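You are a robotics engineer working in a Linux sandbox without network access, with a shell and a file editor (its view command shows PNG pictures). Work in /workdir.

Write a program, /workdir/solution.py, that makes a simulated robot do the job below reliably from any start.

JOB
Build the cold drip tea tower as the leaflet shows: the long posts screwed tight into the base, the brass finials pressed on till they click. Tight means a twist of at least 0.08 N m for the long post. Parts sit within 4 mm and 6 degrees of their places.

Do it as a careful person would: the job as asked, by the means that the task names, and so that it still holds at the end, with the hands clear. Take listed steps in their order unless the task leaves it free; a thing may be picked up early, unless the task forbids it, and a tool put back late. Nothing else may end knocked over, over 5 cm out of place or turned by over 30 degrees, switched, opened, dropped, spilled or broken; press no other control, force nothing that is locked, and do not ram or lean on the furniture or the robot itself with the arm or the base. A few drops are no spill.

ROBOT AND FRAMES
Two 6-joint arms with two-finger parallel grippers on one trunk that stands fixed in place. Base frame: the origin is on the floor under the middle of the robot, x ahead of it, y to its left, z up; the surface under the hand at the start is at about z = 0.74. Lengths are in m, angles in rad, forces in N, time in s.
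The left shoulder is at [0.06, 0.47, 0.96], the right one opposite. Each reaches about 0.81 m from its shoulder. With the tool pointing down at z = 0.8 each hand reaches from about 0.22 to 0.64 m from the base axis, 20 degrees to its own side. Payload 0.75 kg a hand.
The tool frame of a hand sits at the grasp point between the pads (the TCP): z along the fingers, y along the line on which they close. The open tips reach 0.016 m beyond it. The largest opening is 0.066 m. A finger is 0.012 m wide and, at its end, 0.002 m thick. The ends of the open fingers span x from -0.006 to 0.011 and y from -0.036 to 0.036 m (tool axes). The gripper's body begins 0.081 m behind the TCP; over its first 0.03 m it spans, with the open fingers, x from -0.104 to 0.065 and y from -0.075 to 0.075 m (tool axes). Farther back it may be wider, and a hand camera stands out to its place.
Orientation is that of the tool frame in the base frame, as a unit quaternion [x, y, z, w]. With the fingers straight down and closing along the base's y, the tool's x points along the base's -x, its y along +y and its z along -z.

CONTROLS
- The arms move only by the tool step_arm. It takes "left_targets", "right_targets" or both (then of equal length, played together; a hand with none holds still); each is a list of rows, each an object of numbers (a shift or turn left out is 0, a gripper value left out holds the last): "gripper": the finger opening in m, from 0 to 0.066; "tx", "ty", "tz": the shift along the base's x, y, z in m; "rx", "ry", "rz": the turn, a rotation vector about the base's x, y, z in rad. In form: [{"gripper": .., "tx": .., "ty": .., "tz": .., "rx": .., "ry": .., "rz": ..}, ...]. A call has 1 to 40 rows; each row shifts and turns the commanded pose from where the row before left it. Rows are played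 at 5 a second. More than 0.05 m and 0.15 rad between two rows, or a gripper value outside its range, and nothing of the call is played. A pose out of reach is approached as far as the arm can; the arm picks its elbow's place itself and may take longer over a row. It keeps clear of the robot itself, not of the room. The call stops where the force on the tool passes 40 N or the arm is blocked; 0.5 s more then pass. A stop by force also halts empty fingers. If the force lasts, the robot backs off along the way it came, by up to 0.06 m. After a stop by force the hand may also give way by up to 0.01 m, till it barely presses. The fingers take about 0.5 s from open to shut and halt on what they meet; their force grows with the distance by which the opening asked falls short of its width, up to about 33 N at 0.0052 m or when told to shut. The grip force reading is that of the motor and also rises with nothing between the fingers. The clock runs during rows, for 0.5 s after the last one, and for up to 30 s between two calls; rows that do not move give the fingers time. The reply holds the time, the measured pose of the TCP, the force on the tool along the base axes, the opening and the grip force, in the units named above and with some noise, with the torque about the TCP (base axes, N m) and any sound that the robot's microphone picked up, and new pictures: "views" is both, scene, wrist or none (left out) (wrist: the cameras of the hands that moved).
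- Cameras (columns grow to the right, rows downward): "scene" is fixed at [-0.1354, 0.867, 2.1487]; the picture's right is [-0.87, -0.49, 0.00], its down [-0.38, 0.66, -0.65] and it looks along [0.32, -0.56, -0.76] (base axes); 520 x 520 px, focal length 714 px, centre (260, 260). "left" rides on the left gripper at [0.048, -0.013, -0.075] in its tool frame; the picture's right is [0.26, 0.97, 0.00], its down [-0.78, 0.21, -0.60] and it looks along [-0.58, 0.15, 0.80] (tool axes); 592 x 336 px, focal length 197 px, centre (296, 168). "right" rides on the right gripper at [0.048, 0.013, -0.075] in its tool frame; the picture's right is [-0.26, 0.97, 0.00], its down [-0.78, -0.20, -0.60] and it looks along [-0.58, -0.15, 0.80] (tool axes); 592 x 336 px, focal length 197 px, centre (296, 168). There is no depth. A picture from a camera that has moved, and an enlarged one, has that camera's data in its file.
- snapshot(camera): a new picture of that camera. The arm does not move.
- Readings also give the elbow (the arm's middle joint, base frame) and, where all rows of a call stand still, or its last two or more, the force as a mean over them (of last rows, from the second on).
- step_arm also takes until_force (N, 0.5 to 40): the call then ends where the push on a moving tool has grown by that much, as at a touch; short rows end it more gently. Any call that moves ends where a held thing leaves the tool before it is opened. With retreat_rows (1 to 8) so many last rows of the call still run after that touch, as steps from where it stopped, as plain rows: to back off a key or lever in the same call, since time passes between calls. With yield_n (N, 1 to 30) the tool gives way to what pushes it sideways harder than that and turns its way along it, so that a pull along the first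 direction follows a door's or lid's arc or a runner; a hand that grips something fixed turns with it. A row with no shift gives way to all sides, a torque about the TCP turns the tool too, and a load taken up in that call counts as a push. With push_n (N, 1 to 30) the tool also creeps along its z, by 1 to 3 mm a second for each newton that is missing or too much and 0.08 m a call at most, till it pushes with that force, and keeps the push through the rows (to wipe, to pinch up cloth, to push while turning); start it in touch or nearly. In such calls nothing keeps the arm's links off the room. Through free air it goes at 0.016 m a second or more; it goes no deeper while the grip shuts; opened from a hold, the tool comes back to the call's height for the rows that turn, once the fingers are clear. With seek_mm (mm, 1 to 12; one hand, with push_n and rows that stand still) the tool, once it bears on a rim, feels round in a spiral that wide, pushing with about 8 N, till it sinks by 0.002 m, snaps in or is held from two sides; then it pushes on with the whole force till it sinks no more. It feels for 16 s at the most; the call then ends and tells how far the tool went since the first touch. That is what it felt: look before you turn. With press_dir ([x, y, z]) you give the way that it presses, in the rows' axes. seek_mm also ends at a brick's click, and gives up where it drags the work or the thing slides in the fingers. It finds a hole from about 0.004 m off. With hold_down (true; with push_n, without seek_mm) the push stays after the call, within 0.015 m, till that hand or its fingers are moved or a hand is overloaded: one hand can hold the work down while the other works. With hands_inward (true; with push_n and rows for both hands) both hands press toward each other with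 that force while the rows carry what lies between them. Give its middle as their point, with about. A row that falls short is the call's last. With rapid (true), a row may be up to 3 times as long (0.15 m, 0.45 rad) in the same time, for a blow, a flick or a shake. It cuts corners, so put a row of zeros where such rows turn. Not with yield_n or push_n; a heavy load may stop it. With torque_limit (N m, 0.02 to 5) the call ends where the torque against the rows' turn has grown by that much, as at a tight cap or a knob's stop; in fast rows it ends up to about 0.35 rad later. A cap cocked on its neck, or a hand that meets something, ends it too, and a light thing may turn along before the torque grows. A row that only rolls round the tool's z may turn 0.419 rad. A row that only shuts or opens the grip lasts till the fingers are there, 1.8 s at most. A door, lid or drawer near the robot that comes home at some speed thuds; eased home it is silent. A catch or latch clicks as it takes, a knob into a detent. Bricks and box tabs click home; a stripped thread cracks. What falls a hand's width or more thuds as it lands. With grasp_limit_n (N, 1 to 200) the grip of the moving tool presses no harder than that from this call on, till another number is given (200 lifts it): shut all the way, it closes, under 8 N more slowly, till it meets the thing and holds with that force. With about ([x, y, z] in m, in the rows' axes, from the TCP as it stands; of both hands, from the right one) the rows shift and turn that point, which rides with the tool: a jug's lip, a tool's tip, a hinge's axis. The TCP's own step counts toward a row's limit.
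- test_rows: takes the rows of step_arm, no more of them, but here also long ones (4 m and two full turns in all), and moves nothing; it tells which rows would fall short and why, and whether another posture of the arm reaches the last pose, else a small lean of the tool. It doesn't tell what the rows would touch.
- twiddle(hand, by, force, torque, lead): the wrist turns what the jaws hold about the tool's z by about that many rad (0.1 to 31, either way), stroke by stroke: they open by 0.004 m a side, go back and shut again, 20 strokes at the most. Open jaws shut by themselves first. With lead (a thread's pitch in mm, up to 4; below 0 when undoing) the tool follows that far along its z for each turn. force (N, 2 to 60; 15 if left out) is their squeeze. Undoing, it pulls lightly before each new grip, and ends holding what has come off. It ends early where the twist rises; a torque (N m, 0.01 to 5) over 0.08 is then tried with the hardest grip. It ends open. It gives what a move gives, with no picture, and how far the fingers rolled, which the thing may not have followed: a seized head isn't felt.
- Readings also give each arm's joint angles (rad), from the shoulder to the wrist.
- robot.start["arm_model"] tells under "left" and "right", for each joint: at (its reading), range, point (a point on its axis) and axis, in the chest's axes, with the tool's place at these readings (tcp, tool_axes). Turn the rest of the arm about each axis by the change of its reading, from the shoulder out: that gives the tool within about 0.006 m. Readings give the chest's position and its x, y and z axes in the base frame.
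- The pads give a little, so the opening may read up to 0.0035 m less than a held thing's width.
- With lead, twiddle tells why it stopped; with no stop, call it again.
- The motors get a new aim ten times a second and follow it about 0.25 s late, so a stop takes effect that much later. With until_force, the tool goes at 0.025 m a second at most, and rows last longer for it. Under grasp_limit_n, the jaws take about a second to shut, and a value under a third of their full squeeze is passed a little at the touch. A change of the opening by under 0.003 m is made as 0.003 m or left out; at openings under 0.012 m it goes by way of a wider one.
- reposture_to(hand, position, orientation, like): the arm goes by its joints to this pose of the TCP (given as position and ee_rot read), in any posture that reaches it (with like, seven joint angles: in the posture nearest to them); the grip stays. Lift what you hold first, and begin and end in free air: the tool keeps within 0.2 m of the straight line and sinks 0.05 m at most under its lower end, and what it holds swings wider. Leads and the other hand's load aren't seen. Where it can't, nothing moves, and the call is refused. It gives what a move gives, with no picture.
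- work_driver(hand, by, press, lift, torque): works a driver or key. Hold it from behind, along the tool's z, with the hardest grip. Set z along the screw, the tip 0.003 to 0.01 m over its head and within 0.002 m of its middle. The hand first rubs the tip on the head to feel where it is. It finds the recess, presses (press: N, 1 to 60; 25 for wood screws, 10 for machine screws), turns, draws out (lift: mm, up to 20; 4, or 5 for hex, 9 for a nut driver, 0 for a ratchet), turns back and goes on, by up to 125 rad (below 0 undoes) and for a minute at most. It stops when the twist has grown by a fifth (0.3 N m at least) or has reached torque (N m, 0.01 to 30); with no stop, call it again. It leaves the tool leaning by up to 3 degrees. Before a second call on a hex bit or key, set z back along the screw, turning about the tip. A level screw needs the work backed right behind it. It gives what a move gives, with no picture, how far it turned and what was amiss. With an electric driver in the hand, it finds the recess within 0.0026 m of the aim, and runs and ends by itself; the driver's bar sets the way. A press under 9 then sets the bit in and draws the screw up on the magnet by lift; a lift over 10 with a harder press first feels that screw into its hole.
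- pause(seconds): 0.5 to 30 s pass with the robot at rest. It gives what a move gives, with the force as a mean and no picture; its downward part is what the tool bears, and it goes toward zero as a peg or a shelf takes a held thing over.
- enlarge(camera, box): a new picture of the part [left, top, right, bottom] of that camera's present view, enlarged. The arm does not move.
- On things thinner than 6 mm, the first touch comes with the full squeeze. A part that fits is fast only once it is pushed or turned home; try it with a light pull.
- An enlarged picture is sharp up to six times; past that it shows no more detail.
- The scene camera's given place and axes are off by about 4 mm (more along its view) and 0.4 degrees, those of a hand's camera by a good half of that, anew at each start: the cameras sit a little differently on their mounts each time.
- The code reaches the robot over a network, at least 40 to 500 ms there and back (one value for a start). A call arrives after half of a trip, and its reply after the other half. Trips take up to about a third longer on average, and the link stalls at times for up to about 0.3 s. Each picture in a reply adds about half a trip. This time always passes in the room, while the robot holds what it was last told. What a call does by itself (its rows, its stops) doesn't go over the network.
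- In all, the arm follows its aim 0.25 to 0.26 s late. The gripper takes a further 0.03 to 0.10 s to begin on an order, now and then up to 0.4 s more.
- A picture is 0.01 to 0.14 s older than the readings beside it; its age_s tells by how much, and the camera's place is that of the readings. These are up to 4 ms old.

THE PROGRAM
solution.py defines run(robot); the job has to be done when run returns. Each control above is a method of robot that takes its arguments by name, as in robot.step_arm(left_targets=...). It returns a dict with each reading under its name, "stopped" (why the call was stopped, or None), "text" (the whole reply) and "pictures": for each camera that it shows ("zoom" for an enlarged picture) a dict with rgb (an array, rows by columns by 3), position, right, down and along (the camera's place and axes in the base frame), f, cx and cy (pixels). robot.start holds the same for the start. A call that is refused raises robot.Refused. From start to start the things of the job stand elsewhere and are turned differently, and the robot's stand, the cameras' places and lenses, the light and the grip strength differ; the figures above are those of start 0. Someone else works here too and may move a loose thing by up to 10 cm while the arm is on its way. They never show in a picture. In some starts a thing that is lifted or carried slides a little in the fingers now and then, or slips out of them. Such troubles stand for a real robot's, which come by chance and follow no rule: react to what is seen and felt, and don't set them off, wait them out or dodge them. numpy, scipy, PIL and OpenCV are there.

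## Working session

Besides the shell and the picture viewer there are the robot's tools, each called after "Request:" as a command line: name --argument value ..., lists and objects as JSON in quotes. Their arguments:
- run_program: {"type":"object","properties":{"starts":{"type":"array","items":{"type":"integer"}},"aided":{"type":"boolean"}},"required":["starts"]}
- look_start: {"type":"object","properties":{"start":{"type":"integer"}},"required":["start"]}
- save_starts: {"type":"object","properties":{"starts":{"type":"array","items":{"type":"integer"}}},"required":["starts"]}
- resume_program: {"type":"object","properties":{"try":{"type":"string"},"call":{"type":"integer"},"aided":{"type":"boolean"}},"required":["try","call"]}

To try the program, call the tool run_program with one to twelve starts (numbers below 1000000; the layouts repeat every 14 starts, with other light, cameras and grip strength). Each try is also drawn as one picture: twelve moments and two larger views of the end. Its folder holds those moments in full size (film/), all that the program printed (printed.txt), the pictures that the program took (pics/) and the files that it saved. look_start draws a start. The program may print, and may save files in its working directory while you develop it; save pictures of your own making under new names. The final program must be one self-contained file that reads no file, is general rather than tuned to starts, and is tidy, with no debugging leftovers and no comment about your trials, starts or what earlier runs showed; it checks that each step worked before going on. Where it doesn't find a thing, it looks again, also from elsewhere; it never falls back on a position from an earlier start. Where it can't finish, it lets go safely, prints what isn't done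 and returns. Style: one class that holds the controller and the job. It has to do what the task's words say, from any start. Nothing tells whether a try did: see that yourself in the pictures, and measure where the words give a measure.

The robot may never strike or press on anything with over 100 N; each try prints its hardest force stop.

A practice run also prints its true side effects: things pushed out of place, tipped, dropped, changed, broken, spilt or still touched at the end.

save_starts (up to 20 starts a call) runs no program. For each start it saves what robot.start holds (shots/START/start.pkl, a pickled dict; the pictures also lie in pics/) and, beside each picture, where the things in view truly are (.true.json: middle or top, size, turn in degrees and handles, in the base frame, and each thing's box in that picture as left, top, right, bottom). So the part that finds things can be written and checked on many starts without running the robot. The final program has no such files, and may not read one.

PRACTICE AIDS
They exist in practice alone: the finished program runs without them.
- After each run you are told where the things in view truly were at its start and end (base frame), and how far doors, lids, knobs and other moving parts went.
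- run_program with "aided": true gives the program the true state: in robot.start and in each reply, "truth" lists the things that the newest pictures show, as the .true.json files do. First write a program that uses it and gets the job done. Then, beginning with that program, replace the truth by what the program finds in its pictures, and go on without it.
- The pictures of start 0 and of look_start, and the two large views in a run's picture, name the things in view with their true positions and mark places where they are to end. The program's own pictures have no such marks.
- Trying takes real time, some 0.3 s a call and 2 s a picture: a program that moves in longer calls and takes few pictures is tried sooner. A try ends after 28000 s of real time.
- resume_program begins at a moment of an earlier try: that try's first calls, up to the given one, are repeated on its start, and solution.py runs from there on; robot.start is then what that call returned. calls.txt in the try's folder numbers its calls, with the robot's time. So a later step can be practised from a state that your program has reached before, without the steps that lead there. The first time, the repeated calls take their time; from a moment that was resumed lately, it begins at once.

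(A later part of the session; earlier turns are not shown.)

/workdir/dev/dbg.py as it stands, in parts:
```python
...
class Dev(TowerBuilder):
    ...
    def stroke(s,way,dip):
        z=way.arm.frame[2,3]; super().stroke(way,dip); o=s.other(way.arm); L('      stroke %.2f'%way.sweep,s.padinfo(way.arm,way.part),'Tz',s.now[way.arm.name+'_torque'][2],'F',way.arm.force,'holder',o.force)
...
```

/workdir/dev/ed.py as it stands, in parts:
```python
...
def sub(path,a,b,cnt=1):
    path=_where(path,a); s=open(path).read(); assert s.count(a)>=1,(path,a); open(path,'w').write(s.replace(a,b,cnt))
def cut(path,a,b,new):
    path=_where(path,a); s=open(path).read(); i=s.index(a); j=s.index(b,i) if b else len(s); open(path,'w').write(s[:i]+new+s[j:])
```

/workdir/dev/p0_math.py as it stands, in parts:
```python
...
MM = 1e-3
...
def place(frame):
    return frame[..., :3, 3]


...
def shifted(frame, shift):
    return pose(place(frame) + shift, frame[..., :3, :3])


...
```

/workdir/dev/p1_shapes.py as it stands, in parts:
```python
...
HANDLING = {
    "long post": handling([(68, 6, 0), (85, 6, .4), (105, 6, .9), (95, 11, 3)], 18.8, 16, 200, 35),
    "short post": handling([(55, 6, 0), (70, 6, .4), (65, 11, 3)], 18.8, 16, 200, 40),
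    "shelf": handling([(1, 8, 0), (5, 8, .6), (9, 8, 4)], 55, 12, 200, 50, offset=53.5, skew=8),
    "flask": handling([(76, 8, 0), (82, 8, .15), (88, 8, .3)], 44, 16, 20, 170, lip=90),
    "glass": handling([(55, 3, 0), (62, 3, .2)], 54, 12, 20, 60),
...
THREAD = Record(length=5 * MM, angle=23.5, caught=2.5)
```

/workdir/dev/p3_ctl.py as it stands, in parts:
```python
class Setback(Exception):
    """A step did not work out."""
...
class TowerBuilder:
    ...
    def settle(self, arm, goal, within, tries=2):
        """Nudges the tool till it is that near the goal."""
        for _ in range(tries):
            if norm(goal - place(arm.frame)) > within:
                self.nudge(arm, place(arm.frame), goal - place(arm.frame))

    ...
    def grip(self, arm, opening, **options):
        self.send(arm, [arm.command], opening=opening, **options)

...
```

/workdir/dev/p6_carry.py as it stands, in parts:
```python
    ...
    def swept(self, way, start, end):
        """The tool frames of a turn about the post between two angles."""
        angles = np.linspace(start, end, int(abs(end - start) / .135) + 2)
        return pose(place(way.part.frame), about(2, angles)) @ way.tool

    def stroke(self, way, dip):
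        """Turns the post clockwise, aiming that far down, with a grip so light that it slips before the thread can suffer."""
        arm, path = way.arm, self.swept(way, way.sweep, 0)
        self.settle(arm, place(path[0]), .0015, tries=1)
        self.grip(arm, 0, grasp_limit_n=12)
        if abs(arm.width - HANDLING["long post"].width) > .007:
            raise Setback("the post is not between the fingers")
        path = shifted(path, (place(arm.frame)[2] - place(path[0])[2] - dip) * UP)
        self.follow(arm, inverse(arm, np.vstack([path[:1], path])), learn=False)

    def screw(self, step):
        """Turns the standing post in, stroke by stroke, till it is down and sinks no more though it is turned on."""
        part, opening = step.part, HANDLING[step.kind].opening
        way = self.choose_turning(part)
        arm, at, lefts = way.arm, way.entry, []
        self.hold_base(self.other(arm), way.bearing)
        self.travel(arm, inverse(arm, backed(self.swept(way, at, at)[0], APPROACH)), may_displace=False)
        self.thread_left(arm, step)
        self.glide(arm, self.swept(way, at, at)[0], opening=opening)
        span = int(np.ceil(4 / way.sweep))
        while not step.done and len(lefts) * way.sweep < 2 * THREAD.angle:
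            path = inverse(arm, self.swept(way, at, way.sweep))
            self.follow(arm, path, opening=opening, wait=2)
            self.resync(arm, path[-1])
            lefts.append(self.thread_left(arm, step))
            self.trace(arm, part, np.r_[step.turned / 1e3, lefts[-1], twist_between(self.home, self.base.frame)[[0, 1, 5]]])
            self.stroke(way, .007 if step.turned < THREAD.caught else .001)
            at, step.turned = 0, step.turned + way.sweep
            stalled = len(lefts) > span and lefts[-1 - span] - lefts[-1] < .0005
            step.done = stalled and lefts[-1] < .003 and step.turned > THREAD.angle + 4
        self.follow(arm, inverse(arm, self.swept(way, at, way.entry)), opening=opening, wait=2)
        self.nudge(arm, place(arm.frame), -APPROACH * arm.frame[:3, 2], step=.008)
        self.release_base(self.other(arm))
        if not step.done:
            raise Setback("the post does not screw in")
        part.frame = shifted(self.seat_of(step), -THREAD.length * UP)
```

```bash
cd /workdir; grep -n "THREAD" dev/p*.py | head -3; for s in 84 85 88 90; do grep "long post 1[0-9][0-9] \|long post  *[0-9][0-9] " runs/035_start$s/log.txt | grep "w3[45]" | sed 's/.*\[\( *[-0-9.]* *[-0-9.]*\) .*F.*/\1/' | tr '\n' '|' ; echo; done; echo; for s in 84 85 86 87 88 90 91 92 93; do echo -n "$s: "; awk '/stroke/{print prev} {prev=$0}' runs/033_start$s/log.txt | sed 's/^[^[]*\[ *\([-0-9.]*\) *\([-0-9.]*\) .*/\1:\2/' | tr '\n' ' ' | sed 's/ 0\.:/\n   0.:/g'; echo; done
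```

```text
dev/p1_shapes.py:144:THREAD = Record(length=5 * MM, angle=23.5, caught=2.5)
dev/p6_carry.py:345:        return place(part.frame)[2] - place(self.base.frame)[2] - step.height + THREAD.length
dev/p6_carry.py:372:        while not step.done and len(lefts) * way.sweep < 2 * THREAD.angle:
-1.3  0.9| 0.   0.3|-0.3  0.9|0.  5.5|3.1 5.3| 6.3  4.8|  9.4   4.6| 12.6   3.9| 15.7   3.6| 18.8   3.2| 22.    2.8| 25.1   2.3| 28.3   2.1|
 0.5  0.8|-0.1 -0.5|-0.4  0.1| 0.1 -0.4| 0.   5.| 1.2  4.8| 2.4  4.5| 3.7  4.5| 4.9  4.4| 6.1  4.2| 7.3  3.9| 8.6  3.9| 9.8  3.7|11.   3.6|12.2  3.4|13.4  3.2|14.7  3.|15.9  2.7|17.1  2.7|18.3  2.6|19.5  2.3|20.8  2.1|22.   2.|23.2  1.9|24.4  1.7|25.7  1.4|26.9  1.4|28.1  1.4|
-1.1  1.1|-0.5  0.1| 0.   0.6| 0.   4.6| 2.3  4.3| 4.5  4.2| 6.8  3.6| 9.1  3.5| 11.3   3.3|13.6  2.5| 15.9   2.3| 18.2   1.6| 20.4   1.7| 22.7   1.2| 25.    1.| 27.2   0.8|
 0.9  0.8|-0.1 -0.1|-0.7  0.4| 0.   4.8| 1.2  4.8| 2.4  4.6| 3.7  4.7| 4.9  4.4| 6.1  4.3| 7.3  4.1| 8.6  3.8| 9.8  3.6|11.   3.4|12.2  3.3|13.4  3.1|14.7  2.8|15.9  2.5|17.1  2.4|18.3  2.3|19.5  2.|20.8  1.8|22.   1.6|23.2  0.9|24.4  1.1|25.7  1.1|26.9  0.8|28.1  0.7|

84: 0.:5.3 3.1:5.1 6.3:4.9 9.4:4.5 12.6:4.2 15.7:3.8 18.8:3.4 22.:2.8 25.1:2.3 28.3:2.3 31.4:2.3
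   0.:5.8 2.3:5.5 4.5:4.8 6.8:4.5 9.1:4. 11.3:3.9 13.6:3.3 15.9:3.1 18.2:2.9 20.4:2.5 22.7:2.3 25.:1.6 27.2:1.4 29.5:1.4
   0.:4.7 3.1:4.1 6.3:3.5 9.4:3. 12.6:2.5 15.7:1.9 18.8:1.6 22.:0.8 25.1:0.3 28.3:0.2 31.4:0.3 
85: 0.:5.2 1.2:4.9 2.4:4.7 3.7:4.5 4.9:4.4 6.1:4.2 7.3:4. 8.6:3.8 9.8:3.7 11.:3.5 12.2:3.3 13.4:3.2 14.7:3. 15.9:2.8 17.1:2.7 18.3:2.6 19.5:2.4 20.8:2. 22.:2. 23.2:1.7 24.4:1.5 25.7:1.5 26.9:1.3 28.1:1.3
   0.:5.1 2.3:5.2 4.5:4.6 6.8:4.6 9.1:4.2 11.3:4. 13.6:3.7 15.9:3.1 18.2:3. 20.4:2.3 22.7:2.2 25.:1.5 27.2:1.1 29.5:1.
   0.:5.7 2.6:5.2 5.2:4.9 7.9:4.4 10.5:3.6 13.1:3.3 15.7:2.7 18.3:1.9 20.9:1.6 23.6:1.1 26.2:0.6 28.8:0.8 
86: 0.:5.4 0.7:5.4 1.4:5.5 2.1:5.3 2.8:5.2 3.5:5.2 4.2:4.9 4.9:4.7 5.6:4.6 6.3:4.4 7.:4.4 7.7:4.1 8.4:4.2 9.1:3.9 9.8:3.8 10.5:3.8 11.2:3.5 11.9:3.3 12.6:3.1 13.3:3. 14.:3.1 14.7:2.9 15.4:2.7 16.1:2.4 16.8:2.4 17.5:2. 18.2:2.2 18.8:1.9 19.5:1.8 20.2:1.8 20.9:1.6 21.6:1.5 22.3:1.4 23.:1.1 23.7:1.1 24.4:1. 25.1:0.5 25.8:0.6 26.5:0.6 27.2:0.5 27.9:0.4 28.6:0.5
   0.:5.5 2.3:5.1 4.5:4.5 6.8:4.2 9.1:4. 11.3:3.5 13.6:3.2 15.9:2.8 18.2:2.7 20.4:2.3 22.7:1.6 25.:1.6 27.2:1.3
   0.:5.9 2.4:5.5 4.9:5. 7.3:4.3 9.8:3.8 12.2:3.3 14.7:2.9 17.1:2.4 19.5:1.9 22.:1.6 24.4:1. 26.9:0.8 29.3:0.7 
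87: 0.:5.4 0.9:5.5 1.7:5. 2.6:5. 3.5:4.7 4.4:4.5 5.2:4.5 6.1:4.1 7.:4.1 7.9:3.9 8.7:3.7 9.6:3.4 10.5:3.3 11.3:3.2 12.2:3. 13.1:2.8 14.:2.6 14.8:2.4 15.7:2.1 16.6:2.2 17.5:1.9 18.3:1.8 19.2:1.6 20.1:1.4 20.9:1.1 21.8:1. 22.7:1. 23.6:0.7 24.4:0.4 25.3:0.6 26.2:0.4 27.1:0.3 27.9:0.3
   0.:5.4 2.3:5.1 4.5:4.8 6.8:4.4 9.1:4.5 11.3:3.8 13.6:3.5 15.9:3.3 18.2:3.2 20.4:2.8 22.7:2.4 25.:2.3 27.2:2.1
   0.:7.1 2.6:6.2 5.2:5.5 7.9:4.9 10.5:4.3 13.1:3.8 15.7:3.2 18.3:2.6 20.9:2.2 23.6:1.7 26.2:1.4 28.8:1.3 
88: 0.:5. 2.3:5. 4.5:4.5 6.8:3.8 9.1:3.7 11.3:3.3 13.6:3. 15.9:2.6 18.2:1.8 20.4:1.3 22.7:1.4 25.:0.8 27.2:0.7 29.5:0.1 31.8:0.4
   0.:5.4 2.1:4.8 4.2:4.4 6.3:4. 8.4:3.7 10.5:3.2 12.6:2.9 14.7:2.6 16.8:2.1 18.8:1.8 20.9:1.3 23.:1. 25.1:0.6 27.2:0.6
   0.:6.1 3.1:5.4 6.3:4.8 9.4:4.1 12.6:3.7 15.7:2.9 18.8:2.3 22.:1.7 25.1:1.2 28.3:1.3 
90: 0.:4.8 1.2:4.7 2.4:4.5 3.7:4.4 4.9:4.4 6.1:3.7 7.3:3.7 8.6:3.6 9.8:3.4 11.:3.2 12.2:3. 13.4:2.8 14.7:2. 15.9:2.3 17.1:1.6 18.3:1.8 19.5:1.7 20.8:1.5 22.:1.4 23.2:1.2 24.4:0.3 25.7:0.5 26.9:0.6 28.1:0.5 29.3:0.5
   0.:5.1 2.3:5.2 4.5:4.7 6.8:4.5 9.1:4.1 11.3:3.7 13.6:3.5 15.9:3. 18.2:2.6 20.4:2.4 22.7:1.8 25.:1.4 27.2:0.9 29.5:1.1
   0.:5.7 2.6:5. 5.2:4.7 7.9:4.1 10.5:3.4 13.1:3. 15.7:2.4 18.3:1.9 20.9:1.3 23.6:0.8 26.2:0.6 28.8:0.4 
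91: 0.:3.6 0.7:3.5 1.4:3.2 2.1:3.1 2.8:3. 3.5:2.8 4.2:2.9 4.9:2.5 5.6:2.3 6.3:2.6 7.:2.3 7.7:2.2 8.4:2.2 9.1:1.9 9.8:1.9 10.5:2. 11.2:1.6 11.9:1.6 12.6:1.6 13.3:1.1 14.:1.3 14.7:1.2 15.4:1.2 16.1:0.9 16.8:0.9 17.5:0.6 18.2:0.7 18.8:0.3 19.5:0.2 20.2:0.3 20.9:-0.2 21.6:-0. 22.3:-0.1 23.:-0.2 23.7:-0.3 24.4:-0.4 25.1:-0.4 25.8:-0.7 26.5:-0.9 27.2:-1.1 27.9:-1.1 28.6:-1.2 29.3:-1.2 30.:-1.5 30.7:-1.6 31.4:-1.5
   0.:4.7 2.4:4.5 4.9:4. 7.3:3.4 9.8:3. 12.2:2.4 14.7:1.9 17.1:1.3 19.5:1. 22.:0.4 24.4:0. 26.9:-0.1
   0.:5.1 2.4:4.2 4.9:3.9 7.3:3.3 9.8:2.8 12.2:2.5 14.7:1.8 17.1:1.6 19.5:1.1 22.:0.6 24.4:0.2 26.9:-0.2 29.3:-0.3 
92: 0.:5.2 1.2:5. 2.4:4.7 3.7:4.6 4.9:4.2 6.1:4.1 7.3:4. 8.6:3.5 9.8:3.3 11.:3.1 12.2:2.8 13.4:2.6 14.7:2.4 15.9:2.2 17.1:1.9 18.3:1.7 19.5:1.5 20.8:1.3 22.:0.8 23.2:-0.8 24.4:3.7 25.7:2.2 26.9:-0.1 28.1:-0.4
   0.:5.4 2.3:5. 4.5:4.7 6.8:4.7 9.1:4.3 11.3:3.8 13.6:3.8 15.9:3.3 18.2:3.2 20.4:2.9 22.7:2.5 25.:2.2 27.2:1.8 29.5:1.6 31.8:1.6
   0.:5. 2.3:4.4 4.5:3.9 6.8:3.5 9.1:3.1 11.3:2.8 13.6:2.2 15.9:1.8 18.2:1.3 20.4:1. 22.7:0.4 25.:0. 27.2:-0.1 29.5:-0.1 
93: 0.:5.1 1.4:4.9 2.8:4.6 4.2:4.3 5.6:4.1 7.:3.9 8.4:3.7 9.8:3.4 11.2:3.1 12.6:3. 14.:2.8 15.4:2.5 16.8:2.1 18.2:1.9 19.5:1.7 20.9:1.4 22.3:1.2 23.7:0.8 25.1:0.6 26.5:0.6 27.9:0.6
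   0.:5.4 2.4:4.7 4.9:4.6 7.3:4. 9.8:3.5 12.2:2.6 14.7:2.3 17.1:2.2 19.5:1.8 22.:1.3 24.4:1. 26.9:0.7 29.3:0.8
   0.:5. 2.4:4.6 4.9:4.2 7.3:3.7 9.8:3.1 12.2:2.7 14.7:2.2 17.1:1.9 19.5:1.3 22.:0.9 24.4:0.5 26.9:0.2 29.3:0.2 
```

```bash
cd /workdir/dev; cat dbg.py; cat ed.py
```

```text
import pickle, time, traceback, resource
from PIL import Image
np.set_printoptions(precision=1,suppress=True,linewidth=200)
def L(*a):
    with open('log.txt','a') as f: print(*a,file=f)
def overlay(view,parts,others=()):
    im=view.rgb.clip(0,255).astype(np.uint8).copy()
    cs,_=cv2.findContours(view.hidden,cv2.RETR_LIST,cv2.CHAIN_APPROX_NONE); cv2.drawContours(im,cs,-1,(0,200,255),1)
    for p in parts:
        e=outline(view,p,[o for o in (*parts,*others) if o is not p])
        for u in project(view,e.points)[0]: im[int(u[1]),int(u[0])]=(0,0,255); im[int(u[1])-1,int(u[0])]=(0,255,0)
    return im
def mkpart(kind,p,R=np.eye(3),sure=True):
    x=new_part(kind,pose(p,R)); x.seated=kind=="base"; return x
def kit(B):
    B=np.array([B[0],B[1],.75]); P=[mkpart('base',B)]+[mkpart('shelf',B+o) for o in ([-.095,.205,.012],[.085,.305,.012])]
    for y in (-.15,-.22,-.29): P+=[mkpart('long post',B+[.13,y,.007]),mkpart('short post',B+[.035,y,0])]
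    return P
KIND={'tea flask':'flask','leaf glass':'glass','water globe':'globe','globe lid':'lid','brass finial':'finial','ring shelf':'shelf','tower base':'base','long post':'long post','short post':'short post'}
class Dev(TowerBuilder):
    npic=0
    def __init__(s,robot):
        s.log=[]; super().__init__(robot)
    def call(s,control,**kw):
        try: r=s.raw=super().call(control,**kw)
        except Setback as e: L('!  refused',s.ncall0+len(s.log),e); raise
        s.log.append((control,kw,{k:v for k,v in r.items() if k!='pictures'},[(a.joints,a.command,a.sag.copy()) for a in s.arms]))
        if 'text' in r:
            extra=[l for l in r['text'].split('\n') if not l.startswith(('t:','left_','right_','chest','left joints','right joints')) and 'has an f' not in l and l.strip() and l.strip()!='taken']
            extra=[l for l in extra if not l.startswith('stops so far')]
            if extra or r.get('stopped'): L('  [%d %s]'%(s.ncall0+len(s.log),control),r.get('stopped'),extra)
        return r
    def show(s,arm,tag='',goal=None):
        e='' if goal is None else twist_between(goal,arm.frame)*1e3
        print('%d t%.0f'%(len(s.log),s.now['t']),tag,place(arm.frame)*1e3,e,'lag',(arm.joints-arm.command)*1e3,'F',arm.force,'w%.1f'%(arm.width*1e3),s.now[arm.name+'_finger_force'])
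    def pic(s,view,parts=None,tag=''):
        s.npic+=1; Image.fromarray(overlay(view,s.parts if parts is None else parts)).save('d%04d_%03d_%s%s.png'%(s.ncall0+len(s.log),s.npic,view.camera.name,tag))
    def shoot(s,*a,**k):
        s.last=super().shoot(*a,**k); return s.last
    def tshow(s,part,tag=''):
        t=s.truth(part.kind,middle(part)); L('   truth',tag,part.kind,t,'est mid',middle(part)*1e3,'z0 %.1f'%(place(part.frame)[2]*1e3),'lean',part.frame[:2,2]*1e3)
    def trace(s,arm,p,m):
        if getattr(s,'lasttrace',None)==(len(s.log),len(m)): return
        s.lasttrace=(len(s.log),len(m))
        L('   %d t%.0f'%(s.ncall0+len(s.log),s.now['t']),p.kind,p.seen,'%.2f'%p.match,m*1e3,'F',arm.force,'w%.1f'%(arm.width*1e3))
    def observe(s,*a,**k):
        s.views=super().observe(*a,**k); s.seenparts=[Record(**vars(p)) for p in s.parts if p.seated or s.carried(p)]; return s.views
    def pics(s,tag=''):
        for v in s.views: s.pic(v,s.seenparts,tag)
    def dump(s,name='state.pkl'):
        pickle.dump(dict(arms=s.arms,parts=s.parts,scene=s.scene,log=s.log),open(name,'wb'))
    ncall0=0
    def ckpt(s,tag=''):
        n=s.ncall0+len(s.log); d={k:v for k,v in s.__dict__.items() if k not in('robot','raw','log','now','views','last','seenparts')}
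        for v in d['optics'].values(): v.rgb=None; v.slopes={}; v.hidden=None
        pickle.dump(d,open('ck_%d.pkl'%n,'wb')); L('CKPT',n,tag,'t',s.now['t'])
    @classmethod
    def resume(cls,robot,path):
        s=cls.__new__(cls); s.__dict__.update(pickle.load(open(path,'rb'))); s.robot=robot; s.log=[]; s.ncall0=int(path.split('_')[-1][:-4]); s.npic=0
        if not hasattr(s.scene,'doubt'): s.scene.doubt=0
        if not hasattr(s,'tower_shows'): s.tower_shows=True
        for a in s.arms:
            if not hasattr(a,'bias'): a.bias=np.zeros(3)
            if not hasattr(a,'mishaps'): a.mishaps=[]
        s.fixtures=[f for f in s.fixtures if f.kind!='stand']+[new_part(k,shifted(m,place(f.frame))) for f in s.fixtures if f.kind=='stand' for k,m in BEARERS['shelf']]
        for p in s.parts+getattr(s,'fixtures',[]):
            if not hasattr(p,'bearers'): p.bearers=BEARERS.get(p.kind,[])
            p.drawing=DRAWINGS[p.kind]
            if not hasattr(p,'safe_at'): p.safe_at=np.zeros(3)
            if not hasattr(p,'sought'): p.sought=False
        s.take_in(robot.start if 'left_position' in robot.start else s.call('pause',seconds=.5)); return s
    def truth(s,kind,near=None,cam='scene'):
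        T=[t for t in s.call('snapshot',camera=cam).get('truth',[]) if KIND.get(t['name'])==kind]
        if near is not None: T=sorted(T,key=lambda t:norm(np.array(t['centre'])-near))[:1]
        return [(t['centre'],t['yaw'],t['tilt'],t['foot_top_z']) for t in T]
    def true_parts(s,things):
        for t in things:
            k=KIND.get(t['name'])
            if k in ('flask','glass','globe','lid','finial'):
                c=np.array(t['centre']); p=np.array([c[0],c[1],t['foot_top_z'][0]])
                if not any(o.kind==k and norm(place(o.frame)-p)<.02 for o in s.parts): s.parts.append(mkpart(k,p,sure=False))
    def get(s,kind,i=0): return [p for p in s.parts if p.kind==kind][i]
    def devworld(s,B):
        s.base=s.parts[0]; s.home=pose([*B,.75]); s.B=np.array([*B,.768]); s.board=np.array([*B,.75]); s.leaflet=.225; s.chance=np.random.default_rng(0)
        s.fixtures=[mkpart('rack',s.board+[.13,y,0]) for y in np.linspace(-.13,-.31,7)]+[mkpart('cup',s.board+[-.085,-.35,0])]
    def plan(s,step):
        t=time.process_time(); g=super().plan(step); T=g.part.frame@g.tool; T2=g.goal@g.spin@g.tool
        L('== plan',step.kind,':',g.part.kind,place(g.part.frame)*1e3,g.arm.name,'cost %.1f tilt %.2f>%.2f'%(g.cost,np.arccos(-T[2,2]),np.arccos(-T2[2,2])),'cpu %.1f'%(time.process_time()-t),'t%.0f'%s.now['t'],'final' if g.final else place(g.goal)*1e3)
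        return g
    def advance(s,step):
        try: super().advance(step)
        except TROUBLES as e:
            if isinstance(e,ValueError): L(traceback.format_exc()[-1500:])
            L('!! SETBACK',s.ncall0+len(s.log),'t%.0f'%s.now['t'],step.kind,e); s.nset=getattr(s,'nset',0)+1
            s.pic(s.last,[p for p in s.parts if p.frame is not None],'set')
            if hasattr(s,'views') and s.views[-1] is s.last: s.pics('set')
            if s.nset>MAXSET: raise RuntimeError('too many setbacks')
            raise
    def retrace(s,views,parts,reach):
        f=s.base.frame; super().retrace(views,parts,reach); L('   retrace',[(p.kind,p.seen,round(p.match,2)) for p in parts],twist_between(f,s.base.frame)[[0,1,5]]*1e3)
    def padinfo(s,arm,part):
        M=np.linalg.inv(arm.frame)@part.frame; a=M[:3,2]; p=place(M); n=unit(np.cross(a,[0,1,0])); n*=np.sign(n[2]); 
        return 'off %.1f y %.1f tilt %.2f w %.1f ff %.1f'%((p-[.0035,0,0])@n*1e3,(p-a*(p@a))[1]*1e3,np.arccos(-arm.frame[2,2]),arm.width*1e3,s.now[arm.name+'_finger_force'])
    def stroke(s,way,dip):
        z=way.arm.frame[2,3]; super().stroke(way,dip); o=s.other(way.arm); L('      stroke %.2f'%way.sweep,s.padinfo(way.arm,way.part),'Tz',s.now[way.arm.name+'_torque'][2],'F',way.arm.force,'holder',o.force)
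    def aim(s,arm,step,watcher):
        m=super().aim(arm,step,watcher); s.pics('aim'+step.kind.replace(' ','')); return m
    def sits(s,step,hands):
        m=super().sits(step,hands); s.pics('conf'+step.kind.replace(' ',''))
        if not m: L('!  does not sit',s.ncall0+len(s.log))
        return m
    def search(s,views,kinds):
        lost=s.lost(); L('!  search',s.ncall0+len(s.log),'t%.0f'%s.now['t'],[p.kind for p in lost]); super().search(views,kinds)
        if s.now['t']>200 and len(lost)<5:
            for p in lost: L('   found' if not p.lost else '   LOST',p.kind,None if p.frame is None else (middle(p)*1e3,p.frame[:3,2]*1e3),s.ncall0+len(s.log),'t%.0f'%s.now['t'])
    def carry_out(s,step):
        if step.done: return True
        ok=super().carry_out(step)
        if ok: s.tshow(step.part); s.tshow(s.base)
        s.ckpt('%s %s cpu %.0f wall %.0f mem %d'%(step.kind,ok,time.process_time(),time.time()-T0,resource.getrusage(0).ru_maxrss/1024)); return ok and not (STOP and STOP(s,step))
    def prepare(s):
        if s.ncall0: return
        super().prepare()
        for p in s.parts+s.fixtures:
            if p.frame is None: L('  lost',p.kind)
            elif p.kind!='rack': L('  ',p.kind,middle(p)*1e3,'lean %.0f'%np.degrees(lean(p.frame)),p.seen,'%.2f'%p.match)
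        s.ckpt('prepared cpu %.0f wall %.0f'%(time.process_time(),time.time()-T0))
T0=time.time(); MAXSET=14; STOP=None
def go(b):
    try: b.build()
    except Exception:
        L(traceback.format_exc()[-1500:]); print(traceback.format_exc()[-150:]); b.ckpt('fail')
    pickle.dump([(c,k,{a:v for a,v in r.items() if a not in('truth','arm_model')},j) for c,k,r,j in b.log],open('calls.pkl','wb'))
import glob
def _where(path,a):
    if path=='dbg.py': return '/workdir/dev/dbg.py'
    F=[f for f in sorted(glob.glob('/workdir/dev/p[0-8]_*.py')) if a in open(f).read()]; assert len(F)==1,(F,a); return F[0]
def sub(path,a,b,cnt=1):
    path=_where(path,a); s=open(path).read(); assert s.count(a)>=1,(path,a); open(path,'w').write(s.replace(a,b,cnt))
def cut(path,a,b,new):
    path=_where(path,a); s=open(path).read(); i=s.index(a); j=s.index(b,i) if b else len(s); open(path,'w').write(s[:i]+new+s[j:])
```

```bash
cd /workdir/dev; mkdir -p old/v11; cp p[0-8]_*.py dbg.py old/v11/; python3 - <<'E'
from ed import *
sub('','THREAD = Record(length=5 * MM, angle=23.5, caught=2.5)','THREAD = Record(length=5 * MM, angle=8 * np.pi, caught=2.5, running_grip=12, tightening_grip=26)')
cut('','    def stroke(self, way, dip):','        path = shifted(path, (place(arm.frame)[2] - place(path[0])[2] - dip)','''    def stroke(self, way, dip, squeeze):
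        """Turns the post clockwise, aiming that far down. The squeeze sets the twist at which the fingers slip."""
        arm, path = way.arm, self.swept(way, way.sweep, 0)
        self.settle(arm, place(path[0]), .0015, tries=1)
        self.grip(arm, 0, grasp_limit_n=squeeze)
        if abs(arm.width - HANDLING["long post"].width) > .007:
            raise Setback("the post is not between the fingers")
''')
sub('','"""Turns the standing post in, stroke by stroke, till it is down and sinks no more though it is turned on."""','"""Runs the standing post in with a light grip, then tightens it till a further turn with a firm grip sinks it no more."""')
sub('','span = int(np.ceil(4 / way.sweep))','span = int(np.ceil(5.5 / way.sweep))')
sub('','''            self.stroke(way, .007 if step.turned < THREAD.caught else .001)
''','''            squeeze = THREAD.running_grip if step.turned + way.sweep < THREAD.angle else THREAD.tightening_grip
            self.stroke(way, .007 if step.turned < THREAD.caught else .001, squeeze)
''')
sub('','step.turned > THREAD.angle + 4','step.turned > THREAD.angle + 2 * np.pi')
sub('dbg.py','''    def stroke(s,way,dip):
        z=way.arm.frame[2,3]; super().stroke(way,dip);''','''    def stroke(s,way,dip,squeeze):
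        z=way.arm.frame[2,3]; super().stroke(way,dip,squeeze);''')
E
cat p0_math.py p1_shapes.py
```

```text
"""Builds the cold drip tea tower with two soft arms, guided by model-based vision.

The parts are bodies of revolution of known size. Their outlines are fitted to the
pictures, which gives the places of the parts and calibrates the cameras and the arms.
Lengths are in m, angles in rad and forces in N; the drawings of the parts are in mm.
"""
from contextlib import suppress
from types import SimpleNamespace as Record

import cv2
import numpy as np
from scipy.optimize import linear_sum_assignment
from scipy.spatial.distance import cdist
from scipy.spatial.transform import Rotation

MM = 1e-3
UP = np.array([0.0, 0.0, 1.0])
HANDS = ("left", "right")
JOINTS = [0, 1, 3, 4, 5, 6]
OPEN = 0.066
PLATFORM = (.20, .845)
FINGERTIP = np.array([.011, 0, .016])
LENS = np.array([.048, 0, -.075])
APPROACH = .05
LIFT = .045
STOPOVER = 3
SQUARE = .02
IN_HAND = (.0015, .0005, .0015, .012, .03, .012)
AZIMUTHS = np.arange(36) * np.pi / 18
TILTS = np.r_[0:1:.08, 1.05:2.5:.12]
SAG = np.array([0, .022, .010, 0, .004, 0])
PARKED = np.array([.2, -.75, 2.0, 0, 1.5, 0])
ASIDE = np.array([1.5, -.75, 2.0, 0, 1.5, 0])
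# Stations of the calibration tour: reach, height and turn of the arm off the base, and the hand's tilt, swing and roll.
TOUR = [(.53, 1.03, 0, .7, 0, 2.3), (.42, 1.03, .1, .15, 0, 0), (.53, 1.03, .25, .7, .2, -2.3), (.5, 1.0, -.1, .5, .6, .8),
        (.5, 1.0, -.1, .5, -.6, -.8), (.45, 1.0, 0, .45, 0, 0), (.5, 1.05, .55, .7, 0, 2.3), (.33, 1.05, .55, .15, 0, 0)]
REACHES = np.array([.6, .6, .45, .15, .22, .1])
# An arm's errors: joint zeros (6), place of the shoulder (3), camera mount (6), give of three joints under load.
ARM_DOUBT = np.diag([.02, .02, .02, .04, .04, .05, *[.008] * 3, *[.0025] * 3, *[.005] * 3, .002, .003, .006])
STIFFNESS = np.array([43, 265, 227, 10.4, 37, 10.4])


# ---------------------------------------------------------------- geometry

def unit(v):
    return v / np.maximum(np.linalg.norm(v, axis=-1, keepdims=True), 1e-12)


def norm(v):
    return np.linalg.norm(v, axis=-1)


def in_batches(function, items, size=400):
    return np.concatenate([function(items[k:k + size]) for k in range(0, max(len(items), 1), size)], -1)


def wrap(angle):
    return (angle + np.pi) % (2 * np.pi) - np.pi


def turn(vector):
    return Rotation.from_rotvec(vector).as_matrix()


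def turn_of(matrix):
    return Rotation.from_matrix(matrix).as_rotvec()


def about(axis, angle):
    """Rotation matrices about the x (0), y (1) or z (2) axis."""
    angle = np.asarray(angle, float)
    i, j = (axis + 1) % 3, (axis + 2) % 3
    m = np.zeros(angle.shape + (3, 3))
    m[..., axis, axis] = 1
    m[..., i, i] = m[..., j, j] = np.cos(angle)
    m[..., j, i] = np.sin(angle)
    m[..., i, j] = -np.sin(angle)
    return m


def heading(angle):
    return about(2, angle)[..., 0]


def pose(position, rotation=np.eye(3)):
    position = np.asarray(position, float)
    m = np.zeros(np.broadcast_shapes(position.shape[:-1], rotation.shape[:-2]) + (4, 4))
    m[..., :3, :3], m[..., :3, 3], m[..., 3, 3] = rotation, position, 1
    return m


def place(frame):
    return frame[..., :3, 3]


def apply(frame, points):
    return points @ np.swapaxes(frame[..., :3, :3], -1, -2) + frame[..., None, :3, 3]


def shifted(frame, shift):
    return pose(place(frame) + shift, frame[..., :3, :3])


def nudged(frame, twist):
    """The frame shifted and turned about its own origin, along the base's axes."""
    return pose(place(frame) + twist[:3], turn(twist[3:]) @ frame[:3, :3])


def twist_between(start, goal):
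    return np.r_[place(goal) - place(start), turn_of(goal[:3, :3] @ start[:3, :3].T)]


def between(start, goal, fractions):
    twist = np.outer(fractions, twist_between(start, goal))
    return pose(place(start) + twist[:, :3], turn(twist[:, 3:]) @ start[:3, :3])


def lean(frame):
    return np.arccos(np.clip(frame[2, 2], -1, 1))


def yaw(frame):
    return np.arctan2(frame[1, 0], frame[0, 0])


def tool_axes(azimuth, tilt, roll=0.0):
    """Fingers leaning from straight down by tilt toward azimuth, rolled about themselves."""
    return about(2, azimuth) @ about(1, np.pi - np.asarray(tilt)) @ about(2, roll)


def backed(frames, distance):
    return shifted(frames, -distance * frames[..., :3, 2])


def motion(things, frame, *sigmas):
    """A way in which things may be off: as one with the frame, by so much along and about its axes."""
    axes = frame[:3, :3]
    return [(thing, np.block([[axes, np.cross(axes.T, place(thing.frame) - place(frame)).T], [0 * axes, axes]]) * sigmas)
            for thing in things]


def remember(things):
    return [(thing, dict(vars(thing))) for thing in things]


def recall(memory):
    for thing, state in memory:
        vars(thing).update(state)


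def best_of(things, trial, options, enough=np.inf):
    """Tries the options on the things, each afresh, till one has enough merit. Keeps the best outcome and returns its merit."""
    start, outcomes = remember(things), []
    for option in options:
        recall(start)
        outcomes.append((trial(option), remember(things)))
        if outcomes[-1][0] > enough:
            break
    merit, memory = max(outcomes, key=lambda outcome: outcome[0])
    recall(memory)
    return merit


def wobble(thing, shift, angle):
    return motion([thing], thing.frame, *[shift] * 3, *[angle] * 3)


def slide(things, frame, shift, angle, rise=.0001, tilt=.001):
    """The motion of things that rest on the table."""
    return motion(things, pose(place(frame)), shift, shift, rise, tilt, tilt, angle)


# ---------------------------------------------------------------- arm kinematics

def make_arm(name, model, chest):
    """Link sizes and limits from the robot's model, with both arms in one sign convention."""
    points, axes = np.array(model["point"]) + chest, np.array(model["axis"])
    tcp = np.array(model["tcp"]) + chest
    sign = np.ones(6)
    sign[[0, 3, 5]] = np.sign([axes[0, 2], axes[4] @ (points[5] - points[3]), axes[6] @ (tcp - points[5])])
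    at = sign * np.array(model["at"])[JOINTS]
    return Record(
        name=name, sign=sign, shoulder=points[1], side=np.sign(points[1, 1]),
        upper=(points[3] - points[1]) @ about(2, at[0]) @ about(1, at[1]) * [1, 0, 1],
        fore=norm(points[5] - points[3]), hand=norm(tcp - points[5]),
        limits=np.sort(sign[:, None] * np.array(model["range"])[JOINTS]),
        errors=np.zeros(len(ARM_DOUBT)), doubt=ARM_DOUBT, bias=np.zeros(3),
        # A joint rests at its command plus its sag, short of that by the play in which friction holds it.
        sag=SAG.copy(), play=np.array([.006, .014, .009, .003, .003, .005]),
        joints=at, command=at, opening=OPEN, width=OPEN, held=None, hold=None, grasp=None, lens=None, mishaps=[])


def forward(arm, q):
    """Tool frame, joint axes and a point on each axis at the joint angles q."""
    q = np.moveaxis(np.asarray(q), -1, 0)
    waist = about(2, q[0])
    elbow = arm.shoulder + waist @ about(1, q[1]) @ arm.upper
    fore = waist @ about(1, q[1] + q[2]) @ about(2, q[3])
    wrist = elbow + arm.fore * fore[..., 2]
    tool = fore @ about(1, q[4]) @ about(2, q[5])
    shoulder = np.broadcast_to(arm.shoulder, elbow.shape)
    axes = np.stack([waist[..., 2], waist[..., 1], waist[..., 1], fore[..., 2], fore[..., 1], tool[..., 2]], -2)
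    points = np.stack([shoulder, shoulder, elbow, wrist, wrist, wrist], -2)
    return pose(wrist + arm.hand * tool[..., 2], tool), axes, points


def jacobian(arm, q, point=None):
    frame, axes, points = forward(arm, q)
    point = place(frame) if point is None else point
    return np.vstack([np.cross(axes, point - points).T, axes.T])


def gravity_load(arm, q):
    """Rough torques that the arm's weight puts on the shoulder, the elbow and the wrist."""
    frame, axes, points = forward(arm, q)
    elbow, wrist = points[..., 2, :], points[..., 3, :]
    masses = [(8, .25 * arm.shoulder + .75 * elbow), (7, .4 * elbow + .6 * wrist), (7, .55 * wrist + .45 * place(frame))]
    return np.stack([sum(-w * np.cross(axes[..., j, :], c - points[..., j, :])[..., 2] for w, c in masses[k:])
                     for k, j in enumerate((1, 2, 4))], -1)


def misreading(arm, q):
    """By how much the true joint angles exceed their readings."""
    error = np.broadcast_to(arm.errors[:6], np.shape(q)).copy()
    error[..., [1, 2, 4]] += arm.errors[15:] * gravity_load(arm, q)
    return error


def true_frame(arm, q):
    return shifted(forward(arm, q + misreading(arm, q))[0], arm.errors[6:9])


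def solve(arm, frames):
    """The joint angles for these tool frames, with the elbow up and the wrist bent down."""
    to_wrist = place(frames) - arm.hand * frames[..., :3, 2] - arm.shoulder
    reach, upper = norm(to_wrist), norm(arm.upper)
    crook = np.arctan2(arm.upper[0], arm.upper[2])
    bend = np.arccos(np.clip((reach ** 2 - upper ** 2 - arm.fore ** 2) / (2 * upper * arm.fore), -1, 1))
    waist = np.arctan2(to_wrist[..., 1], to_wrist[..., 0])
    lift = np.arccos(to_wrist[..., 2] / reach) - np.arctan2(arm.fore * np.sin(bend), upper + arm.fore * np.cos(bend))
    m = np.swapaxes(about(2, waist) @ about(1, lift + bend), -1, -2) @ frames[..., :3, :3]
    return np.stack([waist, lift - crook, bend + crook, np.arctan2(m[..., 1, 2], m[..., 0, 2]),
                     np.arccos(np.clip(m[..., 2, 2], -1, 1)), np.arctan2(m[..., 2, 1], -m[..., 2, 0])], -1)


def inverse(arm, frames):
    """The joint readings that truly put the tool at these frames."""
    q = solve(arm, shifted(frames, -arm.errors[6:9]))
    return q - misreading(arm, q)


def margin(arm, q):
    """How far the joints keep from their limits, from full stretch and from the straight wrist."""
    low, high = arm.limits[:, 0] + .15, arm.limits[:, 1] - .15
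    low[2:5], high[1:4] = (.5, -2.0, .17), (high[1] + .1, 2.4, 2.0)
    return np.minimum(q - low, high - q).min(-1)


def dread(arm, q):
    """A cost for postures like those in which the present step has failed."""
    return sum(2 * np.exp(-(norm(q - joints) / .6) ** 2) for joints in arm.mishaps)


def joints_read(arm, reply):
    """The joint readings, sharpened by the finer readings of the tool and the elbow."""
    q = arm.sign * np.array(reply[arm.name + "_joint angles"])[JOINTS]
    frame, _, points = forward(arm, q)
    read = pose(reply[arm.name + "_position"], Rotation.from_quat(reply[arm.name + "_ee_rot"]).as_matrix())
    slopes = np.vstack([jacobian(arm, q), jacobian(arm, q, points[2])[:3] * [1, 1, 0, 0, 0, 0], np.eye(6)])
    gaps = np.r_[twist_between(frame, read), reply[arm.name + "_elbow"] - points[2], np.zeros(6)]
    weights = 1 / np.repeat([.00015, .0007, .00015, .0009], [3, 3, 3, 6])
    return q + np.linalg.lstsq(slopes * weights[:, None], gaps * weights, rcond=None)[0]


def camera_frame(arm, q):
    return true_frame(arm, q) @ nudged(arm.lens, arm.errors[9:15])


def camera_slopes(arm, q):
    """How the hand camera's frame moves with each of the arm's errors."""
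    true_q = q + misreading(arm, q)
    tool = forward(arm, true_q)[0]
    joints = jacobian(arm, true_q, place(tool @ arm.lens))
    return np.hstack([joints, np.eye(6, 3), np.kron(np.eye(2), tool[:3, :3]),
                      joints[:, [1, 2, 4]] * gravity_load(arm, q)])


# ---------------------------------------------------------------- drawings of the parts

BOARD = MM * np.array([185, 410, 10])
FIELD = BOARD[:2] + .07
GRID = .004
TABLE = .74
RAISED = {"shelf": .012, "long post": .007}
FALLEN = {"globe": .83}
GLASSWARE = ("flask", "glass", "globe")
# The share of its outline that has to show for an opaque part, and for glassware, to count as found.
FOUND = (.6, .45)
KIT = {"base": 1, "shelf": 2, "short post": 3, "long post": 3, "glass": 1, "globe": 1, "flask": 1, "lid": 1, "finial": 3}
OUTLINE, FACE, FOOT, LIP = range(4)
# The lip of a glass looks dark only from this elevation on.
STEEP = .3
DARK, LIGHT = 1, -1
HOLES = 66 * MM * heading(np.arange(3) * 2 * np.pi / 3)


def rim(r, z, side=1, cap=1, mode=OUTLINE, shade=0, centre=(0, 0, 0)):
    """Samples of a circular edge between a wall (side 1 outer, -1 inner) and a flat face (cap 1 up, -1 down).

    It counts where it is an OUTLINE, wherever the flat FACE shows, as the FOOT of a wall, or as a LIP seen from above.
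    shade tells if the material is DARK or LIGHT against what lies beyond the edge.
    """
    n = int(np.clip(2 * r, 14, 100))
    out = heading(np.arange(n) * 2 * np.pi / n)
    return np.c_[centre + MM * (r * out + z * UP), out, np.tile([side, cap, mode, shade], (n, 1))]


def wall(r0, z0, r1, z1, shade=0):
    """Samples of the outline of a cylinder or cone: radius, height, slope and shade."""
    n = int(np.clip(np.hypot(r1 - r0, z1 - z0) / 2, 2, 50))
    t = (np.arange(n) + .5) / n
    return np.c_[MM * (r0 + t * (r1 - r0)), MM * (z0 + t * (z1 - z0)), np.tile([(r1 - r0) / (z1 - z0), shade], (n, 1))]


def filling(solids):
    """Balls (x, y, z, radius) that line the solids."""
    balls = []
    for outer, bottom, top, *_ in solids:
        size = min(outer, 12, max((top - bottom) / 2, 8))
        for z in np.linspace(min(bottom + size, (bottom + top) / 2), max(top - size, (bottom + top) / 2), int((top - bottom) / 18) + 1):
            for r in np.arange(outer - size, max(outer - 60, -1), -24):
                n = int(r / 3.5) + 1
                balls += [(*(r * out[:2]), z, size) for out in heading(np.arange(n) * 2 * np.pi / n)]
    return MM * np.array(balls)


def drawing(rims, walls, opaque, clear=()):
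    """The opaque and the clear solids are tubes: outer radius, bottom, top and inner radius."""
    solids = [(*solid, 0)[:4] for solid in (*opaque, *clear)]
    return Record(rims=np.vstack(rims + [np.zeros((0, 10))]), walls=np.vstack(walls + [np.zeros((0, 4))]),
                  solids=MM * np.array(solids), opaque=len(opaque), balls=filling(solids),
                  height=MM * max(s[2] for s in solids), radius=MM * max(s[0] for s in solids))


def post_drawing(foot, shoulder, top, rims=(), walls=(), solids=()):
    return drawing([rim(9.4, shoulder), rim(9.4, foot, cap=-1), rim(3.4, top), *rims],
                   [wall(9.4, foot + 2, 9.4, shoulder - 1), wall(4.9, shoulder + 2, 4.9, top - 4), *walls],
                   [(9.4, foot, shoulder), (4.9, shoulder, top - 3), (3.4, shoulder, top), *solids])


def dark_lip(outer, inner, z):
    return [rim(outer, z, mode=LIP, shade=DARK), rim(inner, z, side=-1, mode=LIP, shade=DARK)]


DRAWINGS = {
    "base": drawing([rim(82, 17.5, shade=DARK), rim(46, 22, mode=FACE, shade=LIGHT), rim(42, 22, side=-1, mode=FACE, shade=LIGHT)]
                    + [rim(4.35, 18, side=-1, mode=FACE, shade=LIGHT, centre=c) for c in HOLES],
                    [], [(82, 0, 18), (46, 18, 22, 42)]),
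    "shelf": drawing([rim(82, 10, shade=DARK), rim(82, 0, cap=-1, shade=DARK), rim(28.2, 10, side=-1, shade=DARK)]
                     + [rim(5.5, 10, side=-1, mode=FACE, centre=c) for c in HOLES], [], [(82, 0, 10, 28.2)]),
    "long post": post_drawing(9, 134, 158, walls=[wall(3.9, 1.5, 3.9, 8)], solids=[(3.9, 0, 9)]),
    "short post": post_drawing(0, 85, 105, [rim(9.4, 15, mode=FOOT)]),
    "flask": drawing(dark_lip(24, 21.2, 90), [], [],
                     [(40, 0, 30), (34, 30, 42), (28, 42, 54), (23, 54, 62), (21, 62, 78), (24, 78, 90)]),
    "globe": drawing(dark_lip(24, 21.2, 126) + [rim(34, 40, mode=FACE), rim(34, 36, cap=-1), rim(25.5, 26.5, cap=-1)],
                     [wall(2, 1, 4.5, 7)],
                     [(2.5, 0, 4), (5, 4, 27), (25.5, 27, 36), (33.5, 36, 44), (38, 44, 51), (43, 51, 58), (46, 58, 84),
                      (39, 84, 94), (29, 94, 104), (24, 104, 126, 21.2)]),
    "glass": drawing([rim(32.5, 34), rim(32.5, 30, cap=-1), rim(23.8, 44, shade=DARK), rim(24, 1.5, cap=-1, shade=DARK)]
                     + dark_lip(27, 24.5, 72), [wall(24, 3, 24, 43, shade=DARK)], [(24, 2, 44), (32.5, 30, 34, 27)], [(27, 0, 72)]),
    "lid": drawing([rim(26, 13, shade=DARK), rim(26, 8, cap=-1), rim(20.4, 0, cap=-1), rim(7.8, 31, mode=FACE)],
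                   [wall(8.4, 14, 9.9, 27)], [(20.4, 0, 8), (26, 8, 13), (8.3, 13, 22), (9.4, 22, 29), (7.8, 29, 31)]),
    "finial": drawing([rim(10.5, 0, cap=-1), rim(6.7, 0, side=-1, cap=-1, mode=FACE), rim(10.5, 22.5)],
                      [wall(10.5, 1, 10.5, 12), wall(10.7, 13.8, 12, 17.3), wall(12, 17.7, 10.6, 22), wall(10, 22.9, 6, 25)],
                      [(10.5, 0, 22.5), (11.4, 16, 19.5), (7.5, 22, 24.4), (3, 24, 26)]),
    "rack": drawing([], [], [(21, 0, 15)]),
    "rail": drawing([], [], [(8, 0, 110)]),
    "peg": drawing([], [], [(6, 0, 16)]),
    "cup": drawing([rim(37, 37), rim(29, 37, side=-1, mode=FACE), rim(37, 0, cap=-1)], [wall(37, 2, 37, 35)], [(37, 0, 37, 29)]),
}
# What bears a part of the kit and stays on the board when that is taken.
BEARERS = {"shelf": [("rail", pose(MM * np.array([-55, y, 6]), about(1, np.pi / 2))) for y in (-39, 39)],
           "short post": [("peg", pose(np.zeros(3)))]}


def new_part(kind, frame=None):
    return Record(kind=kind, drawing=DRAWINGS[kind], frame=frame, lost=frame is None, sought=False, seated=False, seen=0, match=0.0,
                  safe_at=np.zeros(3), bearers=BEARERS.get(kind, []))


def resting(size, spots, tilt=0.0, azimuth=0.0):
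    """The frames of a part whose middle is over the spots as it rests there, tilted toward that azimuth."""
    axes = about(2, azimuth) @ about(1, tilt)
    radius, low, high = size.solids.T[:3]
    depth = np.max(radius * np.sin(tilt) - (np.array([low, high]) - size.height / 2) * np.cos(tilt))
    return pose(spots + depth * UP - size.height / 2 * axes[..., 2], axes)


def handling(grips, width, spare, squeeze, rise, offset=0, skew=0, lip=-np.inf):
    """The ways to hold a part: tool frames in its frame, by way and azimuth, and how much each way is disliked.

    A grip is a height at which the part is that wide, how far toward the fingertips it is held there, and a dislike.
    The part comes in from rise above its seat. offset moves the grip off the axis; skew centres a tilted finger in a hole.
    Clear glass shows only to a camera that is above its lip.
    """
    ways = [(*grip, tilt, roll, side) for grip in grips for tilt in TILTS for roll in (0, np.pi) for side in {offset, -offset}]
    height, depth, dislike, tilt, roll, side = np.array(ways).T[:, :, None]
    axes = tool_axes(AZIMUTHS, tilt, roll)
    pad = np.stack([3.5 + skew * tilt * np.cos(roll), side, depth], -1)
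    tools = pose(MM * (height[..., None] * UP - (axes @ pad[..., None])[..., 0]), axes)
    blind = np.clip((lip + 20 - apply(tools, LENS[None])[..., 0, 2] / MM) / 5, 0, 6)
    return Record(tools=tools, width=MM * width, opening=min(MM * (width + spare), OPEN), squeeze=squeeze, rise=MM * rise,
                  dislike=dislike + blind + 1.5 * (roll > 0) + 2 * np.maximum(tilt - .8, 0))


HANDLING = {
    "long post": handling([(68, 6, 0), (85, 6, .4), (105, 6, .9), (95, 11, 3)], 18.8, 16, 200, 35),
    "short post": handling([(55, 6, 0), (70, 6, .4), (65, 11, 3)], 18.8, 16, 200, 40),
    "shelf": handling([(1, 8, 0), (5, 8, .6), (9, 8, 4)], 55, 12, 200, 50, offset=53.5, skew=8),
    "flask": handling([(76, 8, 0), (82, 8, .15), (88, 8, .3)], 44, 16, 20, 170, lip=90),
    "glass": handling([(55, 3, 0), (62, 3, .2)], 54, 12, 20, 60),
    "globe": handling([(117, 6, 0)], 48, 18, 25, 60, lip=126),
    "finial": handling([(16, 10, 0), (7, 10, .2)], 23, 14, 200, 35),
    "lid": handling([(25.5, 10, 0)], 19, 16, 15, 35),
}

# The leaflet's steps: the part, the height of its seat over the board, how deep it enters and if it goes on a post.
LEAFLET = [("long post", 14, 4, True), ("flask", 18, 4, False), ("shelf", 143, 24, False), ("glass", 123, 30, False),
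           ("short post", 153, 14, True), ("shelf", 238, 20, False), ("finial", 248, 10, True),
           ("globe", 212, 10, False), ("lid", 330, 8, False)]
THREAD = Record(length=5 * MM, angle=8 * np.pi, caught=2.5, running_grip=12, tightening_grip=26)
```

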